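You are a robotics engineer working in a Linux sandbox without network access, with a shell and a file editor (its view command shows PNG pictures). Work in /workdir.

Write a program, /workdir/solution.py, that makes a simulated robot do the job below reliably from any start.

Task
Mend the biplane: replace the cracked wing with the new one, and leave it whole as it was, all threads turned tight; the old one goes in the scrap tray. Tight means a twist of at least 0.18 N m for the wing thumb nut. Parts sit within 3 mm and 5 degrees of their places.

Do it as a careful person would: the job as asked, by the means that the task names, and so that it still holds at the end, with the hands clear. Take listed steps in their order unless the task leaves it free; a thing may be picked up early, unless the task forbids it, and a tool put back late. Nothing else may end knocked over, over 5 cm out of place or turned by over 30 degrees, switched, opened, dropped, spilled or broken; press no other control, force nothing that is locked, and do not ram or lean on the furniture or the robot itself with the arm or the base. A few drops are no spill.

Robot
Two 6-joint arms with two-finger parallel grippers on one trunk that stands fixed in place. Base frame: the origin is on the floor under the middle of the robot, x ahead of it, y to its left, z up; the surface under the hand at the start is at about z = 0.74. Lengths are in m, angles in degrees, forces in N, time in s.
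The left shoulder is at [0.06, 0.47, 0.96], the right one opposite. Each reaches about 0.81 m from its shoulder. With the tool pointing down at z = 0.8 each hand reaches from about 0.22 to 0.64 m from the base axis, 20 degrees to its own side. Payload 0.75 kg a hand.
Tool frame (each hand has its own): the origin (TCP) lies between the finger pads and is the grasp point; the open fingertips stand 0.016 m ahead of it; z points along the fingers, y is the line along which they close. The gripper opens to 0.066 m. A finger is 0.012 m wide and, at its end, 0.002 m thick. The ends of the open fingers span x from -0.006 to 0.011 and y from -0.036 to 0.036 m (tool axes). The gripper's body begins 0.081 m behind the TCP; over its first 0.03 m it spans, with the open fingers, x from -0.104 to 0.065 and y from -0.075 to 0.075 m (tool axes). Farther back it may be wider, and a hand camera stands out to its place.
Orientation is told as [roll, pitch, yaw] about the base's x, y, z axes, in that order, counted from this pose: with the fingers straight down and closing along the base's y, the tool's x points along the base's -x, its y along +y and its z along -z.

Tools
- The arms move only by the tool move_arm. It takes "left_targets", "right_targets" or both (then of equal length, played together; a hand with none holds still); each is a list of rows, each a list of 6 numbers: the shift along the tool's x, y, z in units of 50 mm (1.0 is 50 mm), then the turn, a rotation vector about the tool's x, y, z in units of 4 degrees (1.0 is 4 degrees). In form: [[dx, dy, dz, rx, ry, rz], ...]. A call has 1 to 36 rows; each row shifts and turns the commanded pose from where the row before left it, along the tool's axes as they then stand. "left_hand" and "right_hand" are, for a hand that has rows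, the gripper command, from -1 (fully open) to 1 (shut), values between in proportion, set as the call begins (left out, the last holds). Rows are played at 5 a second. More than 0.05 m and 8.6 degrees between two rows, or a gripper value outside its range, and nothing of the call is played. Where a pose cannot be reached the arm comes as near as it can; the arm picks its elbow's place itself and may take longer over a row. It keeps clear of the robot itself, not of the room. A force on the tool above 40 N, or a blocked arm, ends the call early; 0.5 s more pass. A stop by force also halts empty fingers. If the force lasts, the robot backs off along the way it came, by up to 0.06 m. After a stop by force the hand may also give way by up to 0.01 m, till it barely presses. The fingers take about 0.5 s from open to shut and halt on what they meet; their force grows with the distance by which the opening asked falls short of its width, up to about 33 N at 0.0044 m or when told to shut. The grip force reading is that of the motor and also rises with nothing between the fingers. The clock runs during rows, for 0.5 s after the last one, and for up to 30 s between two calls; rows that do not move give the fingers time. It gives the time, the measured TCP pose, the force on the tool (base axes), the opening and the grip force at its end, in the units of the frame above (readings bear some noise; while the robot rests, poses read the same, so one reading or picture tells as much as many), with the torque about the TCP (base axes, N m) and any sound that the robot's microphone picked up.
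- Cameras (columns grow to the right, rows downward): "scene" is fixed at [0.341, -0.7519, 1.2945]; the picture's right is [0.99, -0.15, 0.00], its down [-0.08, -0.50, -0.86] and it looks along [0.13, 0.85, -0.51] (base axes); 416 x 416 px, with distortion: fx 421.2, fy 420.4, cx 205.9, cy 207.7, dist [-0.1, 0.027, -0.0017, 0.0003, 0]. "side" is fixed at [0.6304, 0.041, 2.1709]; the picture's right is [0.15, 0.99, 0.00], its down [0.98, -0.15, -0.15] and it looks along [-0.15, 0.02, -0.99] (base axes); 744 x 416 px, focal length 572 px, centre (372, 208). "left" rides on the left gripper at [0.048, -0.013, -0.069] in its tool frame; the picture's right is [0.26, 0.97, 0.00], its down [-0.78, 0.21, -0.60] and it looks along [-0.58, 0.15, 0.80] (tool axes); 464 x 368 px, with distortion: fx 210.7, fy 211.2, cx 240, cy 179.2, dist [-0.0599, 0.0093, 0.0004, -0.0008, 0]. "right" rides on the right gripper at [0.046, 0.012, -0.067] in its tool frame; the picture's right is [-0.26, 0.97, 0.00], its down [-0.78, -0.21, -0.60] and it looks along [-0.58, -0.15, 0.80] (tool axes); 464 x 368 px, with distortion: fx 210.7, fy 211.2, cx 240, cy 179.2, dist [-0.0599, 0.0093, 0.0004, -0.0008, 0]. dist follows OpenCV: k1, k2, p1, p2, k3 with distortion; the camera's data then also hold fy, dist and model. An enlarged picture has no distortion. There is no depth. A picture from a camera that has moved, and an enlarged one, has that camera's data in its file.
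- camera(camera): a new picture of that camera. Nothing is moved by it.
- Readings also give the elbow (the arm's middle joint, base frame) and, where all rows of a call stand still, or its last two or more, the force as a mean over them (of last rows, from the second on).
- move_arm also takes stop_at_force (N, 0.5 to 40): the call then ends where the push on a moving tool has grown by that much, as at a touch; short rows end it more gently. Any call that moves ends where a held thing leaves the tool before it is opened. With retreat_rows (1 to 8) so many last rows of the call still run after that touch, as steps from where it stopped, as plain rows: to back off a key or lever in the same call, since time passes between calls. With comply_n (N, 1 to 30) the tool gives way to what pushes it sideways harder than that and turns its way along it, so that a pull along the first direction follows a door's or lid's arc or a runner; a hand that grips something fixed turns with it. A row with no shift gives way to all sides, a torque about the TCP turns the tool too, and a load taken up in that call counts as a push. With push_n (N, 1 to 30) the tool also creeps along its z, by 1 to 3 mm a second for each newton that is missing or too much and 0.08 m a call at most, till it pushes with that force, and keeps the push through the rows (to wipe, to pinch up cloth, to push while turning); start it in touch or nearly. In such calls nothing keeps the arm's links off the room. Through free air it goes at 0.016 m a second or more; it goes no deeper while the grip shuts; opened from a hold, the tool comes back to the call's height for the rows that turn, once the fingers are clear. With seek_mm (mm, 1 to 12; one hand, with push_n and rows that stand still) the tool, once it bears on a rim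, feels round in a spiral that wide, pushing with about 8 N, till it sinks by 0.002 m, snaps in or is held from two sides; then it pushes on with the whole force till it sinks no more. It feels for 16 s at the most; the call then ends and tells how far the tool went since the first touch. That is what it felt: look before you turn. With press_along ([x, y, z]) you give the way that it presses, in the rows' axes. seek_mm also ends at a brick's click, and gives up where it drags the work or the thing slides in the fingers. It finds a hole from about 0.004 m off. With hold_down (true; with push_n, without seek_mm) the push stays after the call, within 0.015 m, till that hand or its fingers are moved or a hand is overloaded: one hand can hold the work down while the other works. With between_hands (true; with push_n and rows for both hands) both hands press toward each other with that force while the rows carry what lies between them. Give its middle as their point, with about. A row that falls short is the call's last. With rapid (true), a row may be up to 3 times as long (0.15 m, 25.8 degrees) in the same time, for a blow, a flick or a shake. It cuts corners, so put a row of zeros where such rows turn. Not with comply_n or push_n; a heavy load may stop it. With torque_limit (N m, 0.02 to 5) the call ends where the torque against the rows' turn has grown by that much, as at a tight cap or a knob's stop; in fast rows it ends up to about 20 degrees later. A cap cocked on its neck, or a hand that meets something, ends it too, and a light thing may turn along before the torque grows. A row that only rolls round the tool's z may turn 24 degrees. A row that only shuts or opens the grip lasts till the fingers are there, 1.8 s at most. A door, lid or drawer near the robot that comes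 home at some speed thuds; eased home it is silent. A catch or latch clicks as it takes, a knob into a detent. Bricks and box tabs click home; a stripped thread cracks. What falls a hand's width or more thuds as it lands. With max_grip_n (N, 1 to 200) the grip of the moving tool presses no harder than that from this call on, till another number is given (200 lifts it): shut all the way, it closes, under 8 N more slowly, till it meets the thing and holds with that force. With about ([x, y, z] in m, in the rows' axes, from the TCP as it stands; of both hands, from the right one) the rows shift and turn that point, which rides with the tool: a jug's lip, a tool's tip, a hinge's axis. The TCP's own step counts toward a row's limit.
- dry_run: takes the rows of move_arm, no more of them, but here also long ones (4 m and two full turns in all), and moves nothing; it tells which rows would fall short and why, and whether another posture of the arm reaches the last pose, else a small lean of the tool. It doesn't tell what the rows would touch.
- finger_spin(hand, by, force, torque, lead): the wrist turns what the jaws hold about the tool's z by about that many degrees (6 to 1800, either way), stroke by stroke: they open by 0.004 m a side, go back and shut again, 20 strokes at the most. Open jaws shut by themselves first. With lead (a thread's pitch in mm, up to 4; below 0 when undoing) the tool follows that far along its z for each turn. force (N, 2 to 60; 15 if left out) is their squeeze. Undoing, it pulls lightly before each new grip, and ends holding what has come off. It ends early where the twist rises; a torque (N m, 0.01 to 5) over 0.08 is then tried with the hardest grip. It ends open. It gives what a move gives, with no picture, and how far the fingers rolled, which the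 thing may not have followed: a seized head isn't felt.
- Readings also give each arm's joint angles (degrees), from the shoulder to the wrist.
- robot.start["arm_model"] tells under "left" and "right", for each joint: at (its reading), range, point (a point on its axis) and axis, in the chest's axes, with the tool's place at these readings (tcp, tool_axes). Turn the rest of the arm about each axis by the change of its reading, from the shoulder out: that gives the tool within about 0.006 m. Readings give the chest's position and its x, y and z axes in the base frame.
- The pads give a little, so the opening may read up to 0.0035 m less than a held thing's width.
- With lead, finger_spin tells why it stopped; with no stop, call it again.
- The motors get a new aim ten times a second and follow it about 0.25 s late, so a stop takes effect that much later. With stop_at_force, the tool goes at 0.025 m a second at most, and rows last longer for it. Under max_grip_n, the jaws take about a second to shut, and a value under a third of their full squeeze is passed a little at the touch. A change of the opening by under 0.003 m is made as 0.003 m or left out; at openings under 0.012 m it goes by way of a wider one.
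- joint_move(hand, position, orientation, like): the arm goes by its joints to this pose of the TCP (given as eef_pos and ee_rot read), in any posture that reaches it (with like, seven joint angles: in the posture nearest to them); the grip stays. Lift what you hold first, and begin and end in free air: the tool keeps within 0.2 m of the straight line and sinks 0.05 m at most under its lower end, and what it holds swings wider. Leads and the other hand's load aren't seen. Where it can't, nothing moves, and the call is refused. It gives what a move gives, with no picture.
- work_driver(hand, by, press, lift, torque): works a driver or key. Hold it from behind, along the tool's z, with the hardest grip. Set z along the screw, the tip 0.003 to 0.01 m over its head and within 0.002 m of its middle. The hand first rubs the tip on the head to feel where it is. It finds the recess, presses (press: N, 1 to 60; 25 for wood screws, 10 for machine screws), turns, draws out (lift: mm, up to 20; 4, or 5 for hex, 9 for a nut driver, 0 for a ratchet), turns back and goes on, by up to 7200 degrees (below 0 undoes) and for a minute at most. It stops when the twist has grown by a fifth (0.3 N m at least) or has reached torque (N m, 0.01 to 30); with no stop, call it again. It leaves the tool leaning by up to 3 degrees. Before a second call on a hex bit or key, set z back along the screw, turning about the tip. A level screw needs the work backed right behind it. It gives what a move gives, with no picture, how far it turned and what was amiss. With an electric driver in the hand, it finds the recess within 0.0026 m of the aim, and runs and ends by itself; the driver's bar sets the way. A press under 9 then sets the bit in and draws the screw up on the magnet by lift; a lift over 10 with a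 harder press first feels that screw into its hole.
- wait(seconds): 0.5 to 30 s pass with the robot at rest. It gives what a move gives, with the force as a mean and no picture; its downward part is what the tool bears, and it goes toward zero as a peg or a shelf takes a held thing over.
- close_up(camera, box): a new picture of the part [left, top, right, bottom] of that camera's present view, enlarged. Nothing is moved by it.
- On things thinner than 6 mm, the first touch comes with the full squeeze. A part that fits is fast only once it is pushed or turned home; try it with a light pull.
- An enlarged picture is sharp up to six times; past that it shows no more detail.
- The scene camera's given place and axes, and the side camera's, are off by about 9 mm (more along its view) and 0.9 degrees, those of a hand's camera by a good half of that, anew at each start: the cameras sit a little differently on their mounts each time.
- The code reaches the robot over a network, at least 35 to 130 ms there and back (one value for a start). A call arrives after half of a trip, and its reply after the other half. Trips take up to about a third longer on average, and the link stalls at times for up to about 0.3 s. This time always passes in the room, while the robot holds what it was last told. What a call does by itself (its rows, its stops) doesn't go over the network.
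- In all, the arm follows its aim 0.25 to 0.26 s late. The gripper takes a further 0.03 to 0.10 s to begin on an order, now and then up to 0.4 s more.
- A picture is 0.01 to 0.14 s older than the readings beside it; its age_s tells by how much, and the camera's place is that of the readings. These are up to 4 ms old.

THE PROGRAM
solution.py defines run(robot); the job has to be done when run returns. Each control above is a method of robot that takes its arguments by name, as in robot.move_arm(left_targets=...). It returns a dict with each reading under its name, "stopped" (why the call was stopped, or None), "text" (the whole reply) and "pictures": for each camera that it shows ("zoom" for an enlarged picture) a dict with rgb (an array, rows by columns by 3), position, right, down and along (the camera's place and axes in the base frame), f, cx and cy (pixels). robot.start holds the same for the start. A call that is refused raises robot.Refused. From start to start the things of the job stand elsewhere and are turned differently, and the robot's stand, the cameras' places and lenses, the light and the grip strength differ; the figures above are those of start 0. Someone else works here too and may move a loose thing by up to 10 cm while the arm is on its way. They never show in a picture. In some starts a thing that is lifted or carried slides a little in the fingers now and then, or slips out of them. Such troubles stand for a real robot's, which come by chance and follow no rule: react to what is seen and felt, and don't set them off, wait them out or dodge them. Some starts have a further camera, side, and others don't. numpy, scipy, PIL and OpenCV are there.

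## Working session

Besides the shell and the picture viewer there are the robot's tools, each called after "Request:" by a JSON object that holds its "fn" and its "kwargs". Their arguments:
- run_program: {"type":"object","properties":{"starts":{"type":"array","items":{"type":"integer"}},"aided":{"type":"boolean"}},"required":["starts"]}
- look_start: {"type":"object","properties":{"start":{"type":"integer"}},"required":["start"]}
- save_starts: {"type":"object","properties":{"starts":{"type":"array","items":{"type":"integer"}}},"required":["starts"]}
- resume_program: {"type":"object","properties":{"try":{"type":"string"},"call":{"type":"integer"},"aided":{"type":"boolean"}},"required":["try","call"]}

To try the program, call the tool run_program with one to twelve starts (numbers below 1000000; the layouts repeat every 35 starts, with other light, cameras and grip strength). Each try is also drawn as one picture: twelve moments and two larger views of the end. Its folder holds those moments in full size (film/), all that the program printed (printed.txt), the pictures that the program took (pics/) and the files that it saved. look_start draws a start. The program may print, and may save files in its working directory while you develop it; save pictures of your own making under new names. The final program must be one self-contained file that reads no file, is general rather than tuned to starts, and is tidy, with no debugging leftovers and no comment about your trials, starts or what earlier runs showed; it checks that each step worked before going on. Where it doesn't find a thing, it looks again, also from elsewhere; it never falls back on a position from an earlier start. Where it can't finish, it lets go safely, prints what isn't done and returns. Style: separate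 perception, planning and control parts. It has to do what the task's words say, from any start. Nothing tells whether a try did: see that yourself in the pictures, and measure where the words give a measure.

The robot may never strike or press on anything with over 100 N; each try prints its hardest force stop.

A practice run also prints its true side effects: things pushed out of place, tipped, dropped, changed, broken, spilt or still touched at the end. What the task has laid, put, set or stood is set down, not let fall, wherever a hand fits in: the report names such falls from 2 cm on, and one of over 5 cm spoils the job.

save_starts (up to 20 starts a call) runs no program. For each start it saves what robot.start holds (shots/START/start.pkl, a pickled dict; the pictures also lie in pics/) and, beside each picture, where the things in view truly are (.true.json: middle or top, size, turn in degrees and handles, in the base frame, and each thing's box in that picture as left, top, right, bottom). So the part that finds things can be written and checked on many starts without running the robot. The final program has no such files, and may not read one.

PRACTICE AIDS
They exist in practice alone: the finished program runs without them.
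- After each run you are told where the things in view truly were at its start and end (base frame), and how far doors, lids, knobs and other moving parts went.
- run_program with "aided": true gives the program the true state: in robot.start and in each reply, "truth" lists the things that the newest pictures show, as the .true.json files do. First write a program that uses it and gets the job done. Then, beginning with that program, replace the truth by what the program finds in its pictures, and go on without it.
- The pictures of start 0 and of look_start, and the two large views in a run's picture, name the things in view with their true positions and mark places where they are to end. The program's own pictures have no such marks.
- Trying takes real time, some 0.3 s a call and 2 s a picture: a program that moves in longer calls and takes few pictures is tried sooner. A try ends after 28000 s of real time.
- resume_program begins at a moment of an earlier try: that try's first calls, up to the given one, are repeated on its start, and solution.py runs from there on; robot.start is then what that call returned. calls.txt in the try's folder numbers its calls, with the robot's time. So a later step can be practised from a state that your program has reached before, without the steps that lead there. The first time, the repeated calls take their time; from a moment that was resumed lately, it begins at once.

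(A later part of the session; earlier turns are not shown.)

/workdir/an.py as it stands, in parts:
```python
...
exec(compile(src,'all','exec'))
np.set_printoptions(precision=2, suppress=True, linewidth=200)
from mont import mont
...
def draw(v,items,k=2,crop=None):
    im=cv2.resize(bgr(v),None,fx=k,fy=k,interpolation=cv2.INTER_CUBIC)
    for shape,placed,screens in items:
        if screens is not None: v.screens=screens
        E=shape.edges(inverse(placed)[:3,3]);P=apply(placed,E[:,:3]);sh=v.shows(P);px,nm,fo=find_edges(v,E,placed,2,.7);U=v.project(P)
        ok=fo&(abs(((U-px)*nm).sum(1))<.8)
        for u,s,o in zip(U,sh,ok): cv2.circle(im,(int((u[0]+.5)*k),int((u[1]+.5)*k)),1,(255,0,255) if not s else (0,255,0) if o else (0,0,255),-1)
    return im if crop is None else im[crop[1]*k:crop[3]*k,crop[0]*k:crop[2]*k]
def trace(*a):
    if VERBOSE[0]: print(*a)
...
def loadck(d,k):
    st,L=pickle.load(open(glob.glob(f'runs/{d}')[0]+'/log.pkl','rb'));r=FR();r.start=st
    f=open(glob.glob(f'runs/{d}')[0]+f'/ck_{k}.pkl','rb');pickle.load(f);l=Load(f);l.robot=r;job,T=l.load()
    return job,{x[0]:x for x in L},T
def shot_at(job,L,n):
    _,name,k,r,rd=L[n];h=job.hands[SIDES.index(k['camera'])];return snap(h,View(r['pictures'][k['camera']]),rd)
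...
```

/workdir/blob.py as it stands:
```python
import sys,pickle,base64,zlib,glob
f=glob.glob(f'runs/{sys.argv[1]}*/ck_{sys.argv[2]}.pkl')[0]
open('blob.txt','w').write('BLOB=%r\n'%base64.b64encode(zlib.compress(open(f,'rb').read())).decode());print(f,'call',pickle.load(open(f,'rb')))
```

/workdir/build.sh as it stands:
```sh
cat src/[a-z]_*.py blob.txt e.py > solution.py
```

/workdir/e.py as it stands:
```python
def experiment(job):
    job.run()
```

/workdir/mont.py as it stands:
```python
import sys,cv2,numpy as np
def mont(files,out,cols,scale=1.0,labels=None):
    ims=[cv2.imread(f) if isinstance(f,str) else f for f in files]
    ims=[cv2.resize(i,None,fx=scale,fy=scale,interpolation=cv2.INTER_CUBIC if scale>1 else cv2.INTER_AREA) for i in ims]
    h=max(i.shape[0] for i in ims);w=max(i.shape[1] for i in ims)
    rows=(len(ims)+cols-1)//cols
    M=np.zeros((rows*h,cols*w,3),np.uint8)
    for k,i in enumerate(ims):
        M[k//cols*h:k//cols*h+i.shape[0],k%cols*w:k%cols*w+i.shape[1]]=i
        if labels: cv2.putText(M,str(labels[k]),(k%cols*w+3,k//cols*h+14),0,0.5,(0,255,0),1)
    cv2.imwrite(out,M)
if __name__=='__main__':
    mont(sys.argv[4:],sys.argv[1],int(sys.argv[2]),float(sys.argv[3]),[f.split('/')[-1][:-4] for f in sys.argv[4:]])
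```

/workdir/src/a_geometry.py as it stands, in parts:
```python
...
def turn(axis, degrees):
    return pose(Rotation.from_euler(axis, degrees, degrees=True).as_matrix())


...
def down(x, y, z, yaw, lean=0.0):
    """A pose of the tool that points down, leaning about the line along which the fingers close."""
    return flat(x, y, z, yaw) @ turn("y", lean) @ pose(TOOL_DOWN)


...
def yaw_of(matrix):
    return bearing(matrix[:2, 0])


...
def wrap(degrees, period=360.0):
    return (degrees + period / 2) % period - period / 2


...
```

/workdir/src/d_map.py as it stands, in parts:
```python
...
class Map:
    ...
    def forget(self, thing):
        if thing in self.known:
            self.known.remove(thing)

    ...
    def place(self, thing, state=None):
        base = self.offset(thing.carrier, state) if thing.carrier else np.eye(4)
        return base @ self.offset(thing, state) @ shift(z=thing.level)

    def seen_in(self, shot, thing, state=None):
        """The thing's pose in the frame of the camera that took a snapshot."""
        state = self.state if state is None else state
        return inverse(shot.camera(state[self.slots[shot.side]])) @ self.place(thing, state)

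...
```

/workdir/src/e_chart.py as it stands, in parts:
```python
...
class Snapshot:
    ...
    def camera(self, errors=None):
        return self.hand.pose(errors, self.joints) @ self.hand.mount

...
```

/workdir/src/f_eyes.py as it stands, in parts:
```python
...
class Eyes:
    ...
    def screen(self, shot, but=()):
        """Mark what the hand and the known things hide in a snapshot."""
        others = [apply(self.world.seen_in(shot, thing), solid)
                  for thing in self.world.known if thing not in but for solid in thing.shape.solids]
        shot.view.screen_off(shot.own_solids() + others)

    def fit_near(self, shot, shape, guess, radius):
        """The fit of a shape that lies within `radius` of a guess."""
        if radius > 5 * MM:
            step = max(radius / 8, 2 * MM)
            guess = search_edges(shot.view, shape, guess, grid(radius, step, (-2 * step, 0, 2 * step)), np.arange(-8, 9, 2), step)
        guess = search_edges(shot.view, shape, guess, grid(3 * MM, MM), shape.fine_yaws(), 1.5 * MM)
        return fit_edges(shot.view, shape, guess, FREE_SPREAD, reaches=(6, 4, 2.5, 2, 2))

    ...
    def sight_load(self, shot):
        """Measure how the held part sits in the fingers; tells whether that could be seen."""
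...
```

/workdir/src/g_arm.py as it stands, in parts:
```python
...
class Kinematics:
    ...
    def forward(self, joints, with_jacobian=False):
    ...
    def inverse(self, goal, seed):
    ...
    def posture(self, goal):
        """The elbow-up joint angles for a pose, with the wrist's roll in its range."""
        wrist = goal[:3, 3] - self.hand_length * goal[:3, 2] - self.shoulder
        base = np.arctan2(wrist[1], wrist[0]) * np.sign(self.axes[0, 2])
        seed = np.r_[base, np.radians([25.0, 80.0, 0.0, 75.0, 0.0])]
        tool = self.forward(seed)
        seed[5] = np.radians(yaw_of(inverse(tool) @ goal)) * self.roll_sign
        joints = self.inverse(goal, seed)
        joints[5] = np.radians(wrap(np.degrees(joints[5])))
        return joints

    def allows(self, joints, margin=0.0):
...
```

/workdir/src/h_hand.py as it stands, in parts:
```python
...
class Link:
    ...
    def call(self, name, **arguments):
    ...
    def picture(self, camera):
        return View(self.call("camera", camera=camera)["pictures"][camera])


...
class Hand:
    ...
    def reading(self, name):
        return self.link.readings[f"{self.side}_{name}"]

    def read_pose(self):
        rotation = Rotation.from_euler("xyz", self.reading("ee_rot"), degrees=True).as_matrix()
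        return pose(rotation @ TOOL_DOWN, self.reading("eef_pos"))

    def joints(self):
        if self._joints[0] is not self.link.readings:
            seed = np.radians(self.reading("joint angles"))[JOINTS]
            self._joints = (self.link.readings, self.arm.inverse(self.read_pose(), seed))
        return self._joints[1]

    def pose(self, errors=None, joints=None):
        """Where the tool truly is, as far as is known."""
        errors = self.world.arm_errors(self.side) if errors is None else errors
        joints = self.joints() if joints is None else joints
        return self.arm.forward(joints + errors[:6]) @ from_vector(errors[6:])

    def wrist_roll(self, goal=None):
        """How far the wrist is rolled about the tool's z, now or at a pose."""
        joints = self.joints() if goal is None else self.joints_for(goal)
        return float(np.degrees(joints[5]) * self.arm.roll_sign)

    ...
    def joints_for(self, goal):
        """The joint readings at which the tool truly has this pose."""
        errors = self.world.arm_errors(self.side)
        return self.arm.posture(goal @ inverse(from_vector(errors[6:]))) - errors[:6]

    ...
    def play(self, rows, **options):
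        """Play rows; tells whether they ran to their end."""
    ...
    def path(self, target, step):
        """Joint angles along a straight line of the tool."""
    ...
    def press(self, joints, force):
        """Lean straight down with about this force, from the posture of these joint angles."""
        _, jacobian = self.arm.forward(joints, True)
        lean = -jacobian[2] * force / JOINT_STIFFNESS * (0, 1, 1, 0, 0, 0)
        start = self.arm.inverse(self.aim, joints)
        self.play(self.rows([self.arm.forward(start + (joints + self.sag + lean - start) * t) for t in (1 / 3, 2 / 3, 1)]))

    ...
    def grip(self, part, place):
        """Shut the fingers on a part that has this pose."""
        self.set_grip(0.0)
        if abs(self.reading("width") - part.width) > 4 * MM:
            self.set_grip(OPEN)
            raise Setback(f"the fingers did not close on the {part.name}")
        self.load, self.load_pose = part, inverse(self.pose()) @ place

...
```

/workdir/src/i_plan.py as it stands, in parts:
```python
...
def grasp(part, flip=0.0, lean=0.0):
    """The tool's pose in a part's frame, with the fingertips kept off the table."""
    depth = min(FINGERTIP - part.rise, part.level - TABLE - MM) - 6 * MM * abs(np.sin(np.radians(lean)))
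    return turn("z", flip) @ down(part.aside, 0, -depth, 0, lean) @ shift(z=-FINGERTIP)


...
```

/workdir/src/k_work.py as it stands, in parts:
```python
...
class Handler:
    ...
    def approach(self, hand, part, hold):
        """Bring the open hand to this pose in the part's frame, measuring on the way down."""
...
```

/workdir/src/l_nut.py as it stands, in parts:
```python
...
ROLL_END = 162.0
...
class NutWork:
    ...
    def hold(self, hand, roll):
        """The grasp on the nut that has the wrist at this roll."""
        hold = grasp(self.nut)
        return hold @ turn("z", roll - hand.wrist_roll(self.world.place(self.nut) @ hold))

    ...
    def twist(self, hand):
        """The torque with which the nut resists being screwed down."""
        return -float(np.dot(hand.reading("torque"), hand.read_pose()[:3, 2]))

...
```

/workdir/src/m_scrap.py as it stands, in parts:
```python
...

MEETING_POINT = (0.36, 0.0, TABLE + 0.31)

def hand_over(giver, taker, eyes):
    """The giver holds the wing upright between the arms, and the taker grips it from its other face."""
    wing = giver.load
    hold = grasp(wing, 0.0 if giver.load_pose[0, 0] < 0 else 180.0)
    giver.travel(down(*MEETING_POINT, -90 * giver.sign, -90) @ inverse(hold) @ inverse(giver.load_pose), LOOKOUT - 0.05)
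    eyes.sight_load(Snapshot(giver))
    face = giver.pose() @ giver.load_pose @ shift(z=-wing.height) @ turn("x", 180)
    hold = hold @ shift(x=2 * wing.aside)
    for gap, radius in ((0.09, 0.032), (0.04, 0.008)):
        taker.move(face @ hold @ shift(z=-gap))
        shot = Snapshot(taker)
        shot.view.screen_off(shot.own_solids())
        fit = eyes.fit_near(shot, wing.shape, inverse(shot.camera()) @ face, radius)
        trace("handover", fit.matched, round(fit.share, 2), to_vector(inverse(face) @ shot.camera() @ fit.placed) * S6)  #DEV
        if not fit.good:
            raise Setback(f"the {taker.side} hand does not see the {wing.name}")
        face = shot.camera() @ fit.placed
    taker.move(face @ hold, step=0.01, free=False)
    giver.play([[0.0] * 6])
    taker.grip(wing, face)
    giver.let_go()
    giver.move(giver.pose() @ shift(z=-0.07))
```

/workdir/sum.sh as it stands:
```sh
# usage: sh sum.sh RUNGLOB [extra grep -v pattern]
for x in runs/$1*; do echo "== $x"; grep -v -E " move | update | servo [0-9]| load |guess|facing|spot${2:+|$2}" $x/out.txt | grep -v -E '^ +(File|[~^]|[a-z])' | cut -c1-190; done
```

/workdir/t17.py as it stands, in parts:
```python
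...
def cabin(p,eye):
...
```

```bash
cd /workdir && cat > t22.py <<'E'
from an import *
job,L,T=loadck('019_start4',5)
h=job.hands[0];h.link.readings=L[157][4]
print(L[157][4]['left_joint angles'],L[158][4]['left_joint angles'])
g=down(.36,0,1.05,-90*h.sign,-90)
for j in h.path(h.joints_for(g),.03): print(np.degrees(j).round(0),h.arm.forward(j)[:3,3])
print(h.arm.axes, job.hands[1].arm.axes)
E
python3 t22.py; grep -n "^15[78]" runs/019_start4/out.txt | head -3
```

```text
[44.3, 26.4, 0.0, 61.0, -0.7, 94.9, 58.0] [53.5, -16.8, 0.0, 141.3, -171.7, 18.3, 175.6]
[44. 26. 61. -1. 95. 58.] [0.4  0.14 1.02]
[43. 27. 60.  4. 96. 49.] [0.4  0.13 1.02]
[42. 28. 59.  9. 96. 40.] [0.4  0.13 1.02]
[40. 29. 58. 14. 97. 31.] [0.4  0.12 1.02]
[39. 29. 57. 19. 97. 23.] [0.4  0.12 1.02]
[38. 30. 57. 24. 97. 15.] [0.4  0.11 1.02]
[37. 30. 57. 28. 97.  8.] [0.39 0.1  1.02]
[36. 31. 58. 33. 96.  0.] [0.39 0.1  1.03]
[35. 31. 59. 38. 96. -7.] [0.39 0.09 1.03]
[ 34.  31.  61.  42.  94. -15.] [0.39 0.09 1.03]
[ 33.  31.  63.  47.  93. -23.] [0.39 0.08 1.03]
[ 33.  31.  65.  51.  91. -30.] [0.39 0.08 1.03]
[ 32.  31.  68.  56.  90. -38.] [0.38 0.07 1.03]
[ 32.  30.  71.  60.  88. -46.] [0.38 0.07 1.04]
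[ 32.  29.  74.  65.  85. -54.] [0.38 0.06 1.04]
[ 32.  29.  77.  69.  83. -62.] [0.38 0.06 1.04]
[ 32.  28.  80.  74.  81. -70.] [0.38 0.05 1.04]
[ 32.  27.  84.  79.  78. -78.] [0.38 0.04 1.04]
[ 33.  26.  87.  83.  76. -86.] [0.37 0.04 1.04]
[ 34.  25.  91.  88.  73. -94.] [0.37 0.03 1.04]
[  35.   24.   94.   94.   70. -102.] [0.37 0.03 1.05]
[  36.   23.   97.   99.   67. -111.] [0.37 0.02 1.05]
[  37.   22.  100.  105.   65. -119.] [0.37 0.02 1.05]
[  39.   21.  103.  111.   61. -128.] [0.37 0.01 1.05]
[  41.   20.  105.  117.   58. -136.] [0.36 0.01 1.05]
[[ 0.    0.   -1.  ]
 [ 0.76  0.65  0.  ]
 [ 0.76  0.65  0.  ]
 [-0.64  0.75 -0.17]
 [ 0.76  0.65  0.  ]
 [ 0.01 -0.01  1.  ]] [[ 0.    0.    1.  ]
 [-0.89  0.45  0.  ]
 [-0.89  0.45  0.  ]
 [ 0.43  0.86  0.26]
 [-0.89  0.45  0.  ]
 [-0.01 -0.02 -1.  ]]
133:157 move left [ 399.34  127.14 1020.  ] [-0.51  0.87  3.15 -0.24 -0.27 -0.07] [-1.4, 1.6, -2.7]
134:158 CUT None left hand out of reach, approached as far as the arm can: row 14 (row 14: joint 6 at its end (1 is at the shoulder); short by 0.002 m and 3.0 degrees)
135:158 move left [ 268.65  142.47 1049.05] [-34.73   0.26  13.94 -15.56 -11.25 -38.54] [3.7, -7.7, -0.9]
```

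```bash
cd /workdir && python3 - <<'E'
p='src/g_arm.py';s=open(p).read()
s=s.replace('''        joints[5] = np.radians(wrap(np.degrees(joints[5])))
        return joints
''','''        joints[3:] = wrap(joints[3:], 2 * np.pi)
        if joints[4] < 0:
            joints[3:] = wrap(joints[3:] * (1, -1, 1) + (np.pi, 0, np.pi), 2 * np.pi)
        return self.inverse(goal, joints)
''').replace("with the wrist's roll in its range","with the wrist bent its usual way")
open(p,'w').write(s)
p='src/m_scrap.py';s=open(p).read()
s=s.replace("down(*MEETING_POINT, -90 * giver.sign, -90) @","down(*MEETING_POINT, 90 * giver.sign, 90) @").replace("TABLE + 0.31","TABLE + 0.29")
open(p,'w').write(s)
E
python3 blob.py 019_start4 5; sh build.sh
```

```text
runs/019_start4/ck_5.pkl call (141, 5)
```

Request:
{"fn": "resume_program", "kwargs": {"try": "019_start4", "call": 141, "aided": true}}

```text
start 4: the program ran to its end; ended at 632 s after 282 calls; force stops 0; side effects: none; picture: runs/020_start4/film.png
truly, at the start (base frame, m): biplane fuselage middle [0.385, 0.092, 0.799], turned -166.0 degrees; new wing middle [0.424, 0.362, 0.757], turned -79.0 degrees; red cabin block middle [0.377, 0.125, 0.822], turned -166.0 degrees; upper wing middle [0.377, 0.125, 0.822], turned -166.0 degrees; wing thumb nut middle [0.377, 0.125, 0.852], turned -166.0 degrees; cracked wing middle [0.377, 0.125, 0.801], turned -166.0 degrees; scrap tray top [0.5, -0.25, 0.744], turned -90.0 degrees; wing rest middle [0.424, 0.362, 0.747], turned -79.0 degrees; scrap tray middle [0.5, -0.25, 0.751], turned -90.0 degrees
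truly, at the end (base frame, m): biplane fuselage middle [0.383, 0.1, 0.799], turned -164.0 degrees; new wing middle [0.374, 0.133, 0.801], turned 15.0 degrees; red cabin block middle [0.374, 0.133, 0.822], turned -165.0 degrees; upper wing middle [0.374, 0.133, 0.822], turned -165.0 degrees; wing thumb nut middle [0.374, 0.133, 0.852], turned -66.0 degrees; cracked wing middle [0.491, -0.242, 0.747], turned -92.0 degrees; scrap tray top [0.495, -0.25, 0.744], turned -90.0 degrees; wing rest middle [0.423, 0.362, 0.747], turned -80.0 degrees; scrap tray middle [0.495, -0.25, 0.751], turned -90.0 degrees
```

```bash
cd /workdir && sh sum.sh 020; grep -E "tray|^1[5-7][0-9] move" runs/020_start4/out.txt | cut -c1-150 | tail -22
```

```text
== runs/020_start4
141 ===== 5 put the cracked wing in the scrap tray t 231.4
158 handover 174 0.89 [ 2.59 -2.19 -7.16 -0.2  -1.92 -0.3 ]
160 handover 181 0.97 [-1.61  0.15 -0.11 -0.01 -0.08  0.05]
176 ===== 6 put on the new wing t 291.3
190 servo FAILED [ 0.44  3.01 -0.56  0.31 -0.07  0.1 ]
203 PROBE hover new wing off [-0.2  0.4] z [0.859, 0.868] yaw 0.0 tilt 1 plane [0.385, 0.095, 0.799] -164.0 0
204 dip new wing [0. 0.] 5.0 [-3.7, 3.7, 2.1]
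205 PROBE in new wing off [0.8 0.1] z [0.852, 0.858] yaw 0.0 tilt 0 plane [0.385, 0.096, 0.799] -164.0 0
206 seat new wing -1.3 [-3.2, 1.8, 0.2]
207 PROBE seated new wing off [-0.2  0.4] z [0.795, 0.807] yaw 0.0 tilt 2 plane [0.385, 0.096, 0.799] -164.0 0
211 PROBE released new wing off [-0.2  0.4] z [0.798, 0.804] yaw 0.0 tilt 0 plane [0.385, 0.096, 0.799] -164.0 0
211 ===== 7 put on the cabin t 338.1
227 no sight new wing 44 0.0
244 PROBE hover cabin off [0.1 1.3] z [0.856, 0.893] yaw 0.0 tilt 1 plane [0.385, 0.096, 0.799] -164.0 0
245 dip cabin [0. 0.] 6.2 [-3.9, 3.4, 1.3]
246 PROBE in cabin off [0.2 0.1] z [0.847, 0.884] yaw -1.0 tilt 1 plane [0.385, 0.096, 0.799] -163.0 0
247 seat cabin 3.3 [2.3, -2.7, 8.3]
248 seat cabin 3.2 [-3.2, 2.9, 7.6]
249 PROBE seated cabin off [-0.7  0.4] z [0.804, 0.84] yaw -1.0 tilt 1 plane [0.385, 0.096, 0.799] -163.0 0
253 PROBE released cabin off [-0.7  0.4] z [0.804, 0.84] yaw -1.0 tilt 0 plane [0.385, 0.096, 0.799] -163.0 0
253 ===== 8 put on the upper wing t 384.6
266 servo FAILED [ 0.02  1.86  0.04  0.25 -0.02  0.05]
282 PROBE hover upper wing off [-0.7  0.4] z [0.818, 0.867] yaw -1.0 tilt 0 plane [0.385, 0.096, 0.799] -163.0 0
283 dip upper wing [0. 0.] 5.4 [-0.6, 1.2, 2.9]
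284 PROBE in upper wing off [-0.1 -0.9] z [0.809, 0.858] yaw -1.0 tilt 1 plane [0.385, 0.096, 0.799] -163.0 0
285 seat upper wing -0.2 [-1.8, 1.8, 2.0]
286 PROBE seated upper wing off [0.2 0.1] z [0.796, 0.849] yaw -1.0 tilt 1 plane [0.385, 0.096, 0.799] -163.0 0
290 PROBE released upper wing off [0.2 0.1] z [0.798, 0.846] yaw -1.0 tilt 0 plane [0.385, 0.096, 0.799] -163.0 0
290 ===== 9 put on and tighten the thumb nut t 427.1
303 servo FAILED [-0.58  4.26 -0.42  0.78  0.12 -0.23]
310 no sight upper wing 59 0.25
312 no sight biplane 13 0.18
314 no sight biplane 12 0.18
319 PROBE hover thumb nut off [0.5 1. ] z [0.861, 0.874] yaw -31.0 tilt 1 plane [0.385, 0.096, 0.799] -163.0 0
320 dip thumb nut [0. 0.] 4.4 [-6.8, 7.0, 1.9]
321 PROBE in thumb nut off [0.2 0.1] z [0.852, 0.865] yaw -31.0 tilt 0 plane [0.385, 0.096, 0.799] -163.0 0
323 stroke 0 73 0.8648 -0.005 [-0.9, -0.8, 2.6] 0.8713
327 no sight biplane 33 0.0
335 stroke 1 324 0.8639 0.041 [3.5, -3.3, 3.7] 0.8716
339 no sight biplane 34 0.0
346 stroke 2 323 0.863 0.046 [2.1, -1.0, 2.5] 0.8689
350 no sight biplane 34 0.0
353 stroke 3 324 0.8621 0.025 [-1.1, 0.3, 2.3] 0.8684
357 no sight biplane 34 0.0
360 stroke 4 323 0.8612 0.037 [0.3, -0.1, 2.7] 0.8675
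364 no sight biplane 34 0.0
367 stroke 5 324 0.8603 -0.018 [3.8, -4.1, 3.9] 0.8669
371 no sight biplane 34 0.0
378 stroke 6 323 0.8594 0.084 [4.7, -4.6, 12.4] 0.8654
382 no sight biplane 35 0.0
387 CUT stopped in row 33 (left hand): the torque grew by the amount asked; the commanded pose is now the measured one stopped in row 33 (left hand): the torque grew by the amount asked; the
387 stroke 7 161 0.859 -0.197 [-2.7, 3.5, 0.4] 0.8647
388 twist -0.9 -0.096 [4.7, -4.1, 21.0]
389 twist -0.7 0.151 [0.1, -0.6, 18.9]
390 twist 0.2 0.136 [4.0, -2.7, 19.3]
391 twist 1.9 0.208 [0.5, -0.3, 18.5]
392 twist 3.5 0.188 [-2.2, 2.1, 16.4]
393 twist 4.9 0.178 [4.0, -4.7, 18.9]
394 twist 6.3 0.177 [3.2, -4.5, 18.8]
395 twist 8.0 0.106 [4.4, -4.4, 15.8]
396 twist 9.5 0.124 [3.2, -3.8, 17.4]
397 twist 11.1 0.133 [3.6, -4.4, 17.9]
398 twist 12.4 0.144 [4.9, -3.8, 18.0]
399 twist 13.8 0.165 [3.4, -2.5, 18.3]
400 twist 15.4 0.176 [0.8, 0.4, 16.0]
401 twist 16.8 0.146 [0.2, 0.5, 16.7]
402 twist 18.4 0.174 [3.6, -3.0, 19.0]
403 twist 20.0 0.133 [4.0, -4.0, 18.3]
404 twist 21.4 0.204 [3.0, -3.2, 17.9]
405 twist 22.9 0.164 [4.3, -4.6, 17.6]
406 twist 24.8 0.103 [3.8, -3.5, 17.2]
407 twist 25.7 0.206 [1.9, -4.5, 17.7]
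408 twist 27.1 0.205 [3.7, -3.9, 16.6]
409 twist 28.7 0.204 [3.6, -4.3, 17.7]
410 twist 30.2 0.183 [4.6, -3.5, 18.3]
411 twist 31.6 0.205 [4.2, -4.0, 18.0]
412 twist 33.2 0.215 [0.8, -0.3, 16.8]
413 twist 34.6 0.206 [0.1, 0.4, 17.6]
414 twist 36.1 0.213 [2.6, -4.0, 17.7]
415 twist 37.5 0.234 [4.0, -4.4, 17.2]
416 twist 39.2 0.202 [4.2, -3.6, 17.9]
417 twist 40.2 0.212 [4.1, -3.6, 18.2]
418 twist 41.8 0.265 [4.0, -4.0, 15.9]
421 ===== 10 put the plane back in its place t 626.1
141 ===== 5 put the cracked wing in the scrap tray t 231.4
152 move left [400.03 127.69 930.  ] [-0.27  0.77  4.1  -0.15 -0.09 -0.06] [1.0, 0.2, -2.5]
154 move left [ 400.3   126.92 1020.  ] [-0.3   1.58  3.32 -0.22 -0.37 -0.05] [0.6, 0.5, -1.7]
155 move left [ 360.02   -1.09 1030.81] [ 1.94  2.13  2.64 -0.77 -0.49  0.15] [3.1, -2.5, -0.9]
157 move right [ 358.45 -113.6  1081.31] [ 3.49 -0.46 -0.69 -0.15 -0.27 -1.03] [-0.9, -0.6, 0.3]
159 move right [ 360.55  -57.38 1083.27] [ 2.75 -0.36  1.3   0.11 -0.59 -0.4 ] [-1.6, -0.6, -1.8]
161 move right [ 360.46  -17.28 1083.69] [ 3.25 -0.81 -1.31 -0.06 -0.07 -0.54] [-2.6, -1.3, -0.5]
165 move left [ 357.09   66.36 1029.56] [ 1.22  0.13  1.42 -0.42 -0.5  -0.03] [0.9, -0.4, -0.8]
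166 move left [ 355.87   66.23 1070.  ] [ 0.41 -0.56  1.86 -0.16 -0.75 -0.19] [0.7, 0.8, -1.6]
167 move left [ 300.1  469.9 1070. ] [ 1.62 -0.59  0.04  0.68  0.63 -0.1 ] [-2.2, 0.0, 0.5]
168 move right [ 469.92 -281.13  930.  ] [-0.1  -2.94  0.1  -0.59 -0.27 -0.48] [2.4, 1.7, 0.0]
169 update scrap tray 52 0.85 [ -5.53 -19.65  -2.45   2.76  -1.54   0.27] 18.9
170 move right [ 488.97 -285.92  930.  ] [-0.97 -1.52  1.95 -0.65 -0.11 -0.05] [7.8, 3.1, 0.3]
171 move right [ 488.97 -285.92  776.6 ] [ 0.74 -5.61 -0.83 -0.51  0.04 -0.26] [1.7, 1.0, 0.6]
173 move right [ 488.96 -286.5   759.72] [-0.27 -6.38 -2.46 -0.77 -0.03 -0.27] [6.5, 1.2, 4.4]
175 move right [ 489.64 -280.13  802.75] [ 2.72 -4.49  0.12 -0.44 -0.31 -0.39] [0.3, 1.3, -0.9]
177 move right [ 486.92 -275.52 1070.  ] [ 0.77  0.36 -0.43 -0.28 -0.09 -0.01] [-1.9, -1.4, -1.9]
178 move right [ 300.1 -470.1 1070. ] [ 0.48  3.3   1.79 -0.51  0.33 -0.13] [-3.9, -0.6, -3.6]
179 move left [429.86 324.89 930.  ] [ 0.86  1.54  2.11  0.12 -0.6   0.12] [-1.2, 0.7, -2.3]
```

View /workdir/runs/020_start4/film.png

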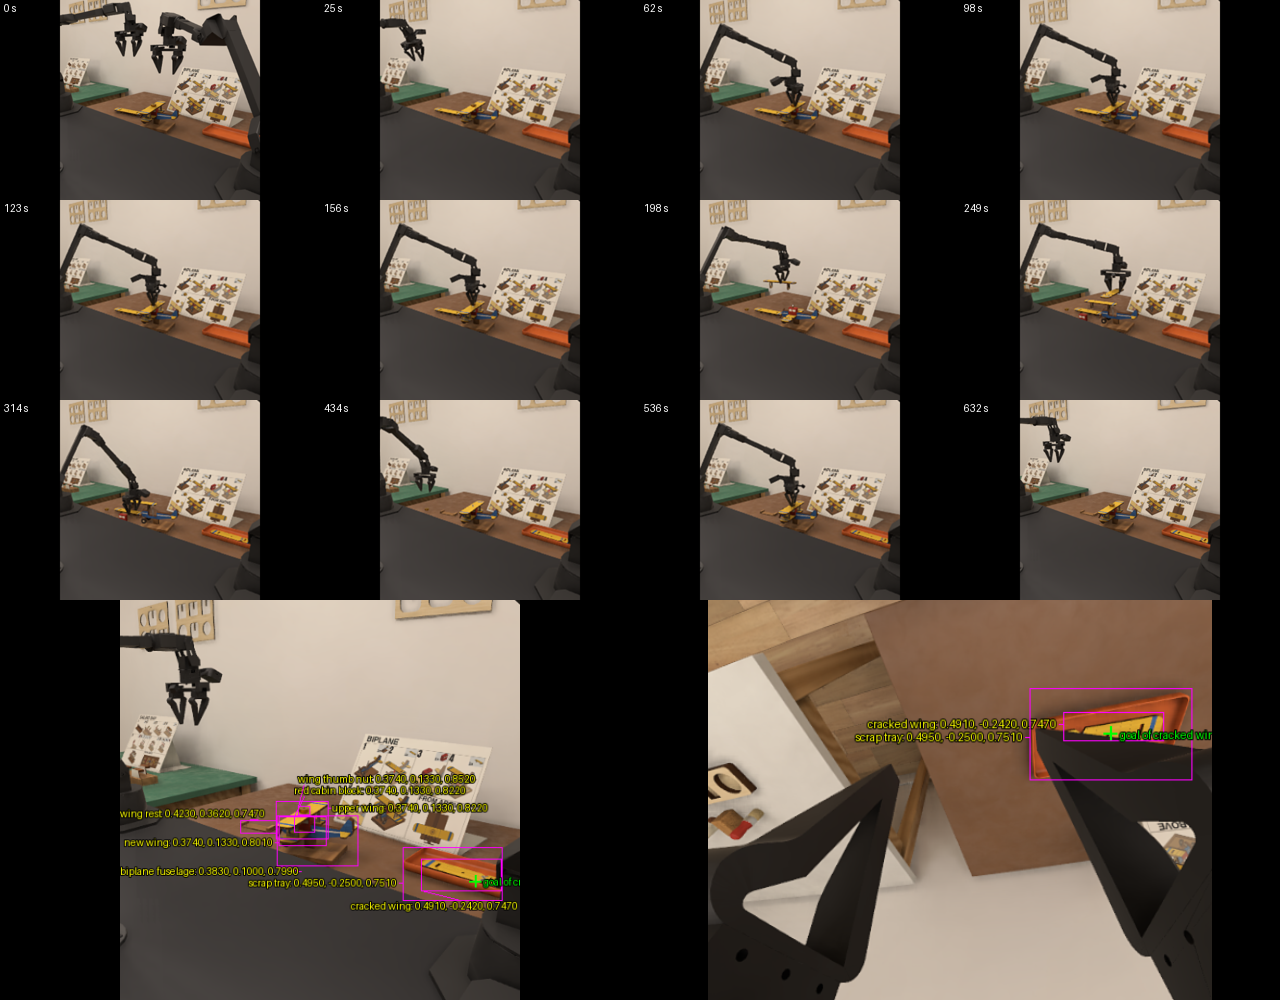

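```bash
cd /workdir && awk '$1>=179 && $1<=192 || $1>=213 && $1<=244 || $1>=294 && $1<=304' runs/020_start4/out.txt | cut -c1-140
```

```text
179 move left [429.86 324.89 930.  ] [ 0.86  1.54  2.11  0.12 -0.6   0.12] [-1.2, 0.7, -2.3]
180 move left [429.86 324.89 887.  ] [ 0.04  2.1   0.8   0.28 -0.47 -0.04] [3.5, -1.5, -0.6]
181 update new wing 172 0.89 [ 1.45 -0.64  1.61  0.3   0.27  0.07] 4.0
182 move left [429.78 325.23 792.  ] [ 1.33  2.21  0.21  0.28 -0.28  0.22] [-0.9, 0.4, -1.5]
183 update new wing 173 0.91 [ 0.   -0.13 -0.87  0.05  0.05 -0.  ] 2.0
184 move left [429.74 325.34 767.  ] [ 0.74  3.01 -0.07  0.3   0.03  0.  ] [4.3, -0.2, -2.8]
185 move left [429.74 325.34 767.  ] [ 1.23  2.79 -0.16  0.31 -0.07  0.1 ] [-2.8, 1.4, -1.6]
186 move left [429.74 325.34 767.  ] [ 1.14  2.9  -0.26  0.31 -0.07  0.1 ] [-3.2, 1.2, -2.0]
187 move left [429.74 325.34 767.  ] [ 1.03  2.9  -0.35  0.32 -0.17  0.1 ] [-3.2, 0.2, -1.3]
188 move left [429.74 325.34 767.  ] [ 0.94  3.   -0.46  0.31 -0.07  0.1 ] [0.5, 0.6, -2.8]
189 move left [429.74 325.34 767.  ] [ 0.84  3.01 -0.56  0.31 -0.07  0.1 ] [-2.1, 1.1, -0.7]
190 move left [429.74 325.34 767.  ] [ 0.44  3.01 -0.56  0.31 -0.07  0.1 ] [-1.0, 0.8, -1.7]
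190 servo FAILED [ 0.44  3.01 -0.56  0.31 -0.07  0.1 ]
192 move left [428.6  321.96 787.65] [-0.11  3.05 -0.49  0.43 -0.06 -0.08] [-0.6, -0.1, -2.1]
213 move left [335.05 301.34 930.  ] [-2.35 -0.11 -1.73  0.59  0.64 -0.31] [3.6, -2.5, 1.3]
214 move left [335.05 301.34 897.  ] [ 0.77 -1.13 -0.28  0.11 -0.06  0.05] [-1.2, 2.2, -1.7]
215 update cabin 112 0.91 [ 0.03  0.78 -1.9  -1.02 -1.1   0.04] 8.5
216 move left [335.37 300.96 802.  ] [-0.53  0.5  -0.51  0.15 -0.27 -0.03] [-1.1, 0.1, -1.2]
217 update cabin 117 0.93 [-0.11 -0.57  0.03 -0.56  0.14  0.06] 4.0
218 move left [335.48 301.01 777.  ] [-0.06  0.51 -1.04  0.12 -0.14  0.22] [-0.2, 1.0, -1.3]
220 servo 2 [ 0.31  0.17 -0.92  0.17 -0.43  0.22]
222 move left [333.77 299.51 798.22] [-0.99  1.85 -2.86  0.46  0.29  0.  ] [2.0, -0.8, -0.6]
223 load cabin 113 0.94 [ 0.57 -0.18  0.19 -0.06 -0.18 -0.05]
224 move left [334.76 297.66 930.  ] [ 2.18  0.02 -1.56  0.37  0.1  -0.08] [-6.6, 2.4, -2.5]
225 move left [358.16 177.96 930.  ] [ 1.9   1.19 -0.58 -0.15 -0.06  0.38] [-1.9, 1.3, -1.6]
226 move left [358.16 177.96 904.63] [-0.78  1.76 -0.26 -0.08  0.07  0.05] [0.8, -1.3, -0.4]
227 load cabin 113 0.94 [ 0.11 -0.02  0.18  0.37 -0.01 -0.11]
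227 no sight new wing 44 0.0
227 update biplane 114 0.9 [-1.04  0.17 -0.76  0.15  0.31  0.06] 2.8
228 move left [374.24 120.16 904.85] [ 0.77  0.52  2.34 -0.23 -0.08  0.09] [-1.7, 1.1, -2.1]
229 load cabin 114 0.94 [ 0.06  0.04 -0.12 -0.14  0.4   0.3 ]
229 update new wing 88 0.9 [ 0.49 -0.01  0.73 -0.3  -0.45  0.07] 3.1
229 update biplane 109 0.88 [ 0.19  0.13 -2.18  1.24 -0.56 -0.48] 9.5
230 move left [374.23 120.5  899.95] [-0.94  1.17 -2.02  0.02  0.27 -0.07] [-3.1, 2.4, -1.4]
231 load cabin 114 0.94 [-0.17 -0.03 -0.16 -0.01 -0.28 -0.02]
231 update new wing 89 0.92 [-0.72  0.2   0.68  0.23 -0.42  0.02] 5.8
231 update biplane 108 0.86 [-0.48  0.27 -1.92  1.13 -0.54 -0.44] 6.9
232 move left [374.41 120.08 898.15] [-1.38  0.35 -0.5  -0.11  0.18 -0.02] [-0.7, 0.5, -1.7]
243 servo 12 [-0.09 -0.28  0.11 -0.18  0.06 -0.02]
244 PROBE hover cabin off [0.1 1.3] z [0.856, 0.893] yaw 0.0 tilt 1 plane [0.385, 0.096, 0.799] -164.0 0
294 update thumb nut 63 0.79 [ 0.47 -0.63 -0.35  0.06 -1.47  2.12] 0.6
295 move left [388.34 514.16 784.5 ] [ 0.74  4.06 -1.49  0.76 -0.13 -0.03] [0.3, 0.2, -1.2]
296 update thumb nut 66 0.89 [ 0.67  0.69  0.2   0.26  0.06 -0.3 ] 3.0
297 move left [388.62 514.66 759.5 ] [-0.37  4.56 -0.22  0.8   0.02 -0.33] [-1.0, 0.7, -0.9]
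298 move left [388.62 514.66 759.5 ] [-0.57  4.57 -0.22  0.78  0.12 -0.23] [-1.0, 0.2, -3.6]
299 move left [388.62 514.66 759.5 ] [-0.57  4.57 -0.32  0.78  0.12 -0.23] [0.2, 0.5, -2.2]
300 move left [388.62 514.66 759.5 ] [-0.57  4.57 -0.32  0.78  0.12 -0.23] [1.5, -0.7, -2.5]
301 move left [388.62 514.66 759.5 ] [-0.67  4.47 -0.42  0.78  0.12 -0.23] [-1.6, 0.8, -0.8]
302 move left [388.62 514.66 759.5 ] [-0.78  4.27 -0.43  0.76  0.22 -0.23] [0.6, -0.7, -3.6]
303 move left [388.62 514.66 759.5 ] [-0.58  4.26 -0.42  0.78  0.12 -0.23] [-0.6, 0.2, -3.2]
303 servo FAILED [-0.58  4.26 -0.42  0.78  0.12 -0.23]
```

```bash
cd /workdir && cat > t23.py <<'E'
from an import *
job,L,T=loadck('020_start4',7);K=job.kit;E=job.eyes;W=job.world;h=job.hands[0];ims=[]
W.forget(K.cabin);h.load=K.cabin;h.load_pose=inverse(grasp(K.cabin))
for n in (227,229,244,249):
    s=shot_at(job,L,n);E.sight_load(s);ld=inverse(h.mount)@h.load_pose;it=[(K.cabin.shape,ld,s.view.screens)]
    tr={t['name']:t for t in L[n][3]['truth']};print(n,'true cabin',tr['red cabin block']['foot_top_z'],'read z',L[n][4]['left_eef_pos'],'pose z',h.pose()[2,3],'load',h.load_pose[:3,3]*1000)
    for th in (K.new_wing,K.plane):
        E.screen(s,but=[th]);f=E.fit_near(s,th.shape,W.seen_in(s,th),0);it.append((th.shape,f.placed,s.view.screens));r=inverse(f.placed)@ld
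        print('   ',th.name,f.matched,'cabin top',r[2,3]+th.level,r[:2,3]*1000,'map z of fit',(s.camera()@f.placed)[2,3]-th.level)
    ims.append(draw(s.view,it))
mont(ims[:2],'tmp/m.png',2)
E
python3 - <<'E'
import re
s=open('/workdir/an.py').read()
if 'precision=2' in s: open('/workdir/an.py','w').write(s.replace('precision=2','precision=3'))
E
python3 t23.py
```

```text
load cabin 113 0.94 [ 1.387  0.214 -0.847 -0.088 -0.55   0.113]
227 true cabin [0.867, 0.903] read z [0.3623, 0.1878, 0.9043] pose z 0.9044786757921461 load [1.613 0.214 1.847]
    new wing 50 cabin top 0.9032065119505772 [ -0.437 -56.499] map z of fit 0.0003417150612311515
    biplane 114 cabin top 0.9039737722721816 [ -0.034 -58.022] map z of fit -0.0011702706338230229
load cabin 114 0.94 [-0.066 -0.047 -0.127  0.221 -0.425  0.335]
229 true cabin [0.864, 0.901] read z [0.3787, 0.1319, 0.9017] pose z 0.9019340878995489 load [1.678 0.167 1.975]
    new wing 83 cabin top 0.8997977775734415 [ 1.101 -0.208] map z of fit 0.000175388905941265
    biplane 108 cabin top 0.9024249835067121 [1.514 2.474] map z of fit -0.0024852810858342345
load cabin 108 0.92 [ 0.381 -0.01  -3.584 -0.033  1.096 -0.009]
244 true cabin [0.856, 0.893] read z [0.3794, 0.1324, 0.8974] pose z 0.8976929830832776 load [1.236 0.169 5.552]
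    new wing 105 cabin top 0.8918949732474969 [ 0.234 -0.229] map z of fit 0.00025878798664880076
    biplane 109 cabin top 0.8940535697089266 [0.307 1.69 ] map z of fit -0.0019147115464229758
load cabin 88 0.78 [-0.299  0.048  0.053  0.087 -0.858 -0.337]
249 true cabin [0.804, 0.84] read z [0.38, 0.1324, 0.8447] pose z 0.8450102757850881 load [1.535 0.214 5.498]
    new wing 159 cabin top 0.8397413700468056 [ 0.262 -0.374] map z of fit -0.00021307543210657975
    biplane 86 cabin top 0.8412433924883591 [-0.027  0.224] map z of fit -0.0017079919197384719
```

View /workdir/tmp/m.png

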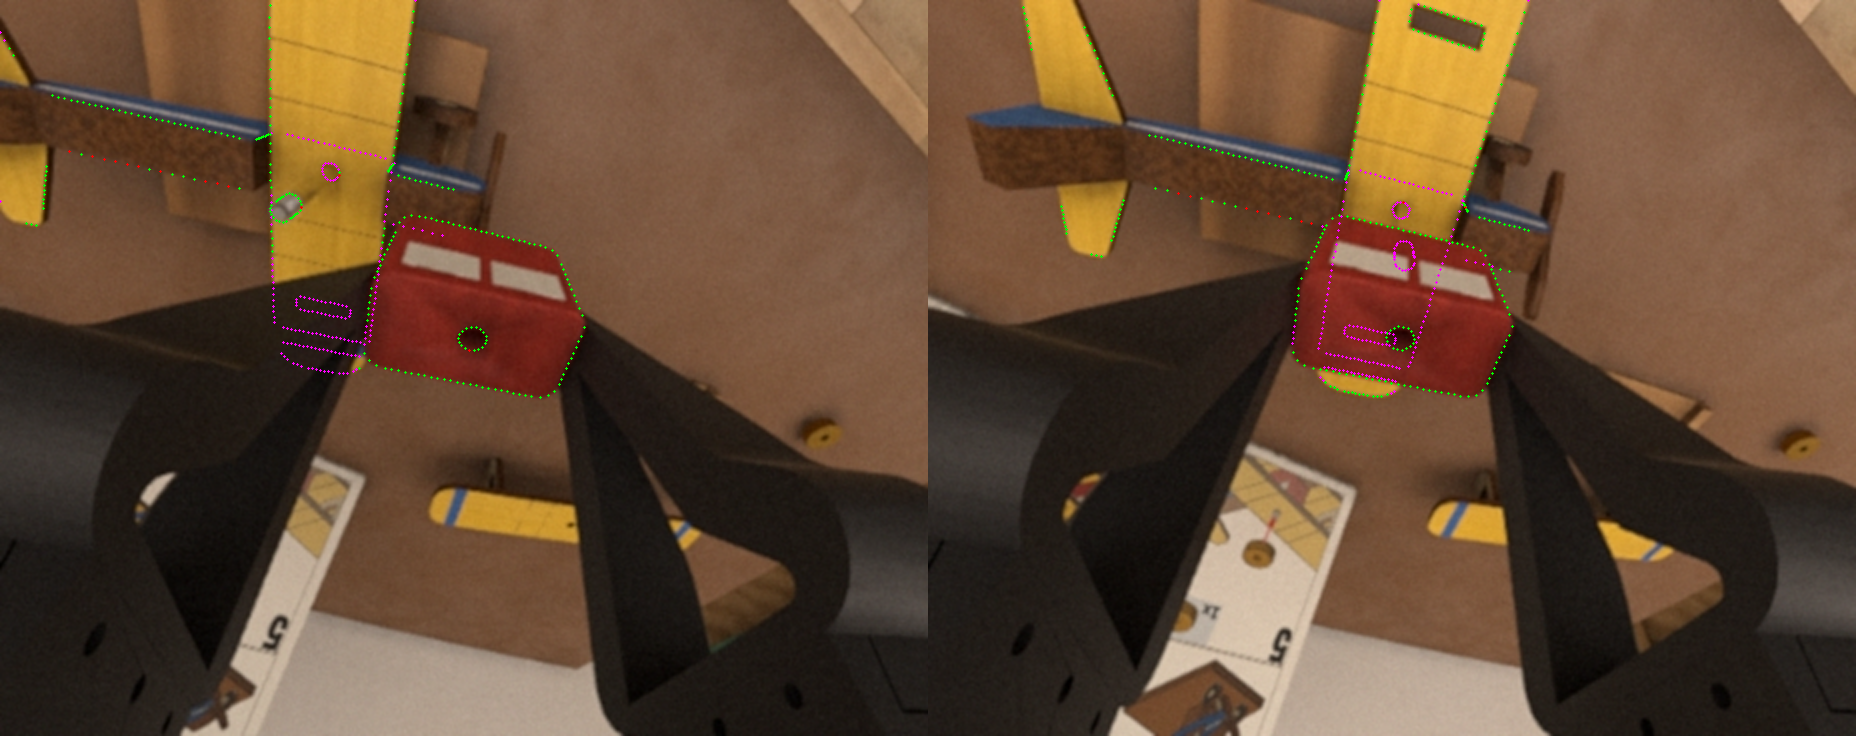

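```bash
cd /workdir && cat > e.py <<'E'
def experiment(job):
    h=job.worker;N=job.nut_work;nut=job.kit.nut
    job.handler.approach(h,nut,N.hold(h,-ROLL_END));h.grip(nut,job.world.place(nut));q=h.joints();h.press(q,18)
    for k in range(40):
        d=3 if k<3 else 8
        h.aim=h.aim@turn('z',d);h.play([[0,0,0,0,0,d/8]]*2+[[0.]*6]*3)
        a=N.twist(h);lag=yaw_of(inverse(h.read_pose())@h.aim);job.link.call('wait',seconds=1.0);b=N.twist(h)
        s=''
        if k%4==0: job.link.picture('left');s=(TRUTH['wing thumb nut']['yaw'],TRUTH['biplane fuselage']['yaw'])
        trace(round(h.wrist_roll(),1),round(a,3),round(b,3),'lag',round(lag,2),h.reading('ft_force')[2],h.reading('width'),s)
E
python3 blob.py 020_start4 10; sh build.sh; tail -2 runs/020_start4/calls.txt
```

```text
runs/020_start4/ck_10.pkl call (421, 10)
422 628.4 s move_arm
423 631.9 s move_arm
```

Request:
{"fn": "resume_program", "kwargs": {"try": "020_start4", "call": 421, "aided": true}}

```text
start 4: the program ran to its end; ended at 689 s after 42 calls; force stops 0; side effects: none; picture: runs/021_start4/film.png
truly, at the start (base frame, m): biplane fuselage middle [0.385, 0.092, 0.799], turned -166.0 degrees; new wing middle [0.424, 0.362, 0.757], turned -79.0 degrees; red cabin block middle [0.377, 0.125, 0.822], turned -166.0 degrees; upper wing middle [0.377, 0.125, 0.822], turned -166.0 degrees; wing thumb nut middle [0.377, 0.125, 0.852], turned -166.0 degrees; cracked wing middle [0.377, 0.125, 0.801], turned -166.0 degrees; scrap tray top [0.5, -0.25, 0.744], turned -90.0 degrees; wing rest middle [0.424, 0.362, 0.747], turned -79.0 degrees; scrap tray middle [0.5, -0.25, 0.751], turned -90.0 degrees
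truly, at the end (base frame, m): biplane fuselage middle [0.379, 0.103, 0.799], turned -160.0 degrees; new wing middle [0.368, 0.134, 0.801], turned 19.0 degrees; red cabin block middle [0.367, 0.135, 0.822], turned -164.0 degrees; upper wing middle [0.368, 0.134, 0.822], turned -161.0 degrees; wing thumb nut middle [0.368, 0.135, 0.852], turned -63.0 degrees; cracked wing middle [0.491, -0.242, 0.747], turned -91.0 degrees; scrap tray top [0.494, -0.25, 0.744], turned -90.0 degrees; wing rest middle [0.423, 0.362, 0.747], turned -79.0 degrees; leaflet middle [0.696, 0.006, 0.873], turned -96.0 degrees; scrap tray middle [0.494, -0.25, 0.751], turned -90.0 degrees
EXC <run_path>.Dropped: the thumb nut slipped out of the fingers
```

```bash
cd /workdir && sh sum.sh 021
```

```text
== runs/021_start4
424 no sight biplane 45 0.0
426 no sight biplane 41 0.0
433 servo FAILED [-0.59 -1.38  0.22 -0.16  0.04 -4.14]
438 -168.2 0.238 0.218 lag 5.7 20.0 0.0269 (-58.0, -163.0)
440 -165.3 0.211 0.23 lag 5.71 16.3 0.0269 
442 -161.9 0.149 0.159 lag 5.21 17.3 0.0269 
444 -154.3 0.309 0.23 lag 6.12 16.6 0.0267 
447 -146.6 0.297 0.194 lag 6.43 18.2 0.0265 (-62.0, -163.0)
449 -139.0 0.383 0.361 lag 6.93 18.8 0.0266 
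451 -131.1 0.421 0.388 lag 7.44 18.0 0.0266 
453 -123.2 0.381 0.279 lag 7.25 18.9 0.0267 
456 -114.3 0.221 0.244 lag 6.54 16.9 0.0263 (-67.0, -163.0)
458 -105.8 0.142 0.105 lag 6.34 18.5 0.0255 
460 -97.9 0.182 0.107 lag 6.53 17.4 0.0244 
462 -89.1 0.157 0.029 lag 6.32 14.1 0.0225 
463 CUT stopped in row 5 (left hand): the held thing left the tool; the commanded pose is now the measured one stopped in row 5 (left hand): the held thing left the tool; the commanded pose 
463 Traceback (most recent call last):
<run_path>.Dropped: the thumb nut slipped out of the fingers
```

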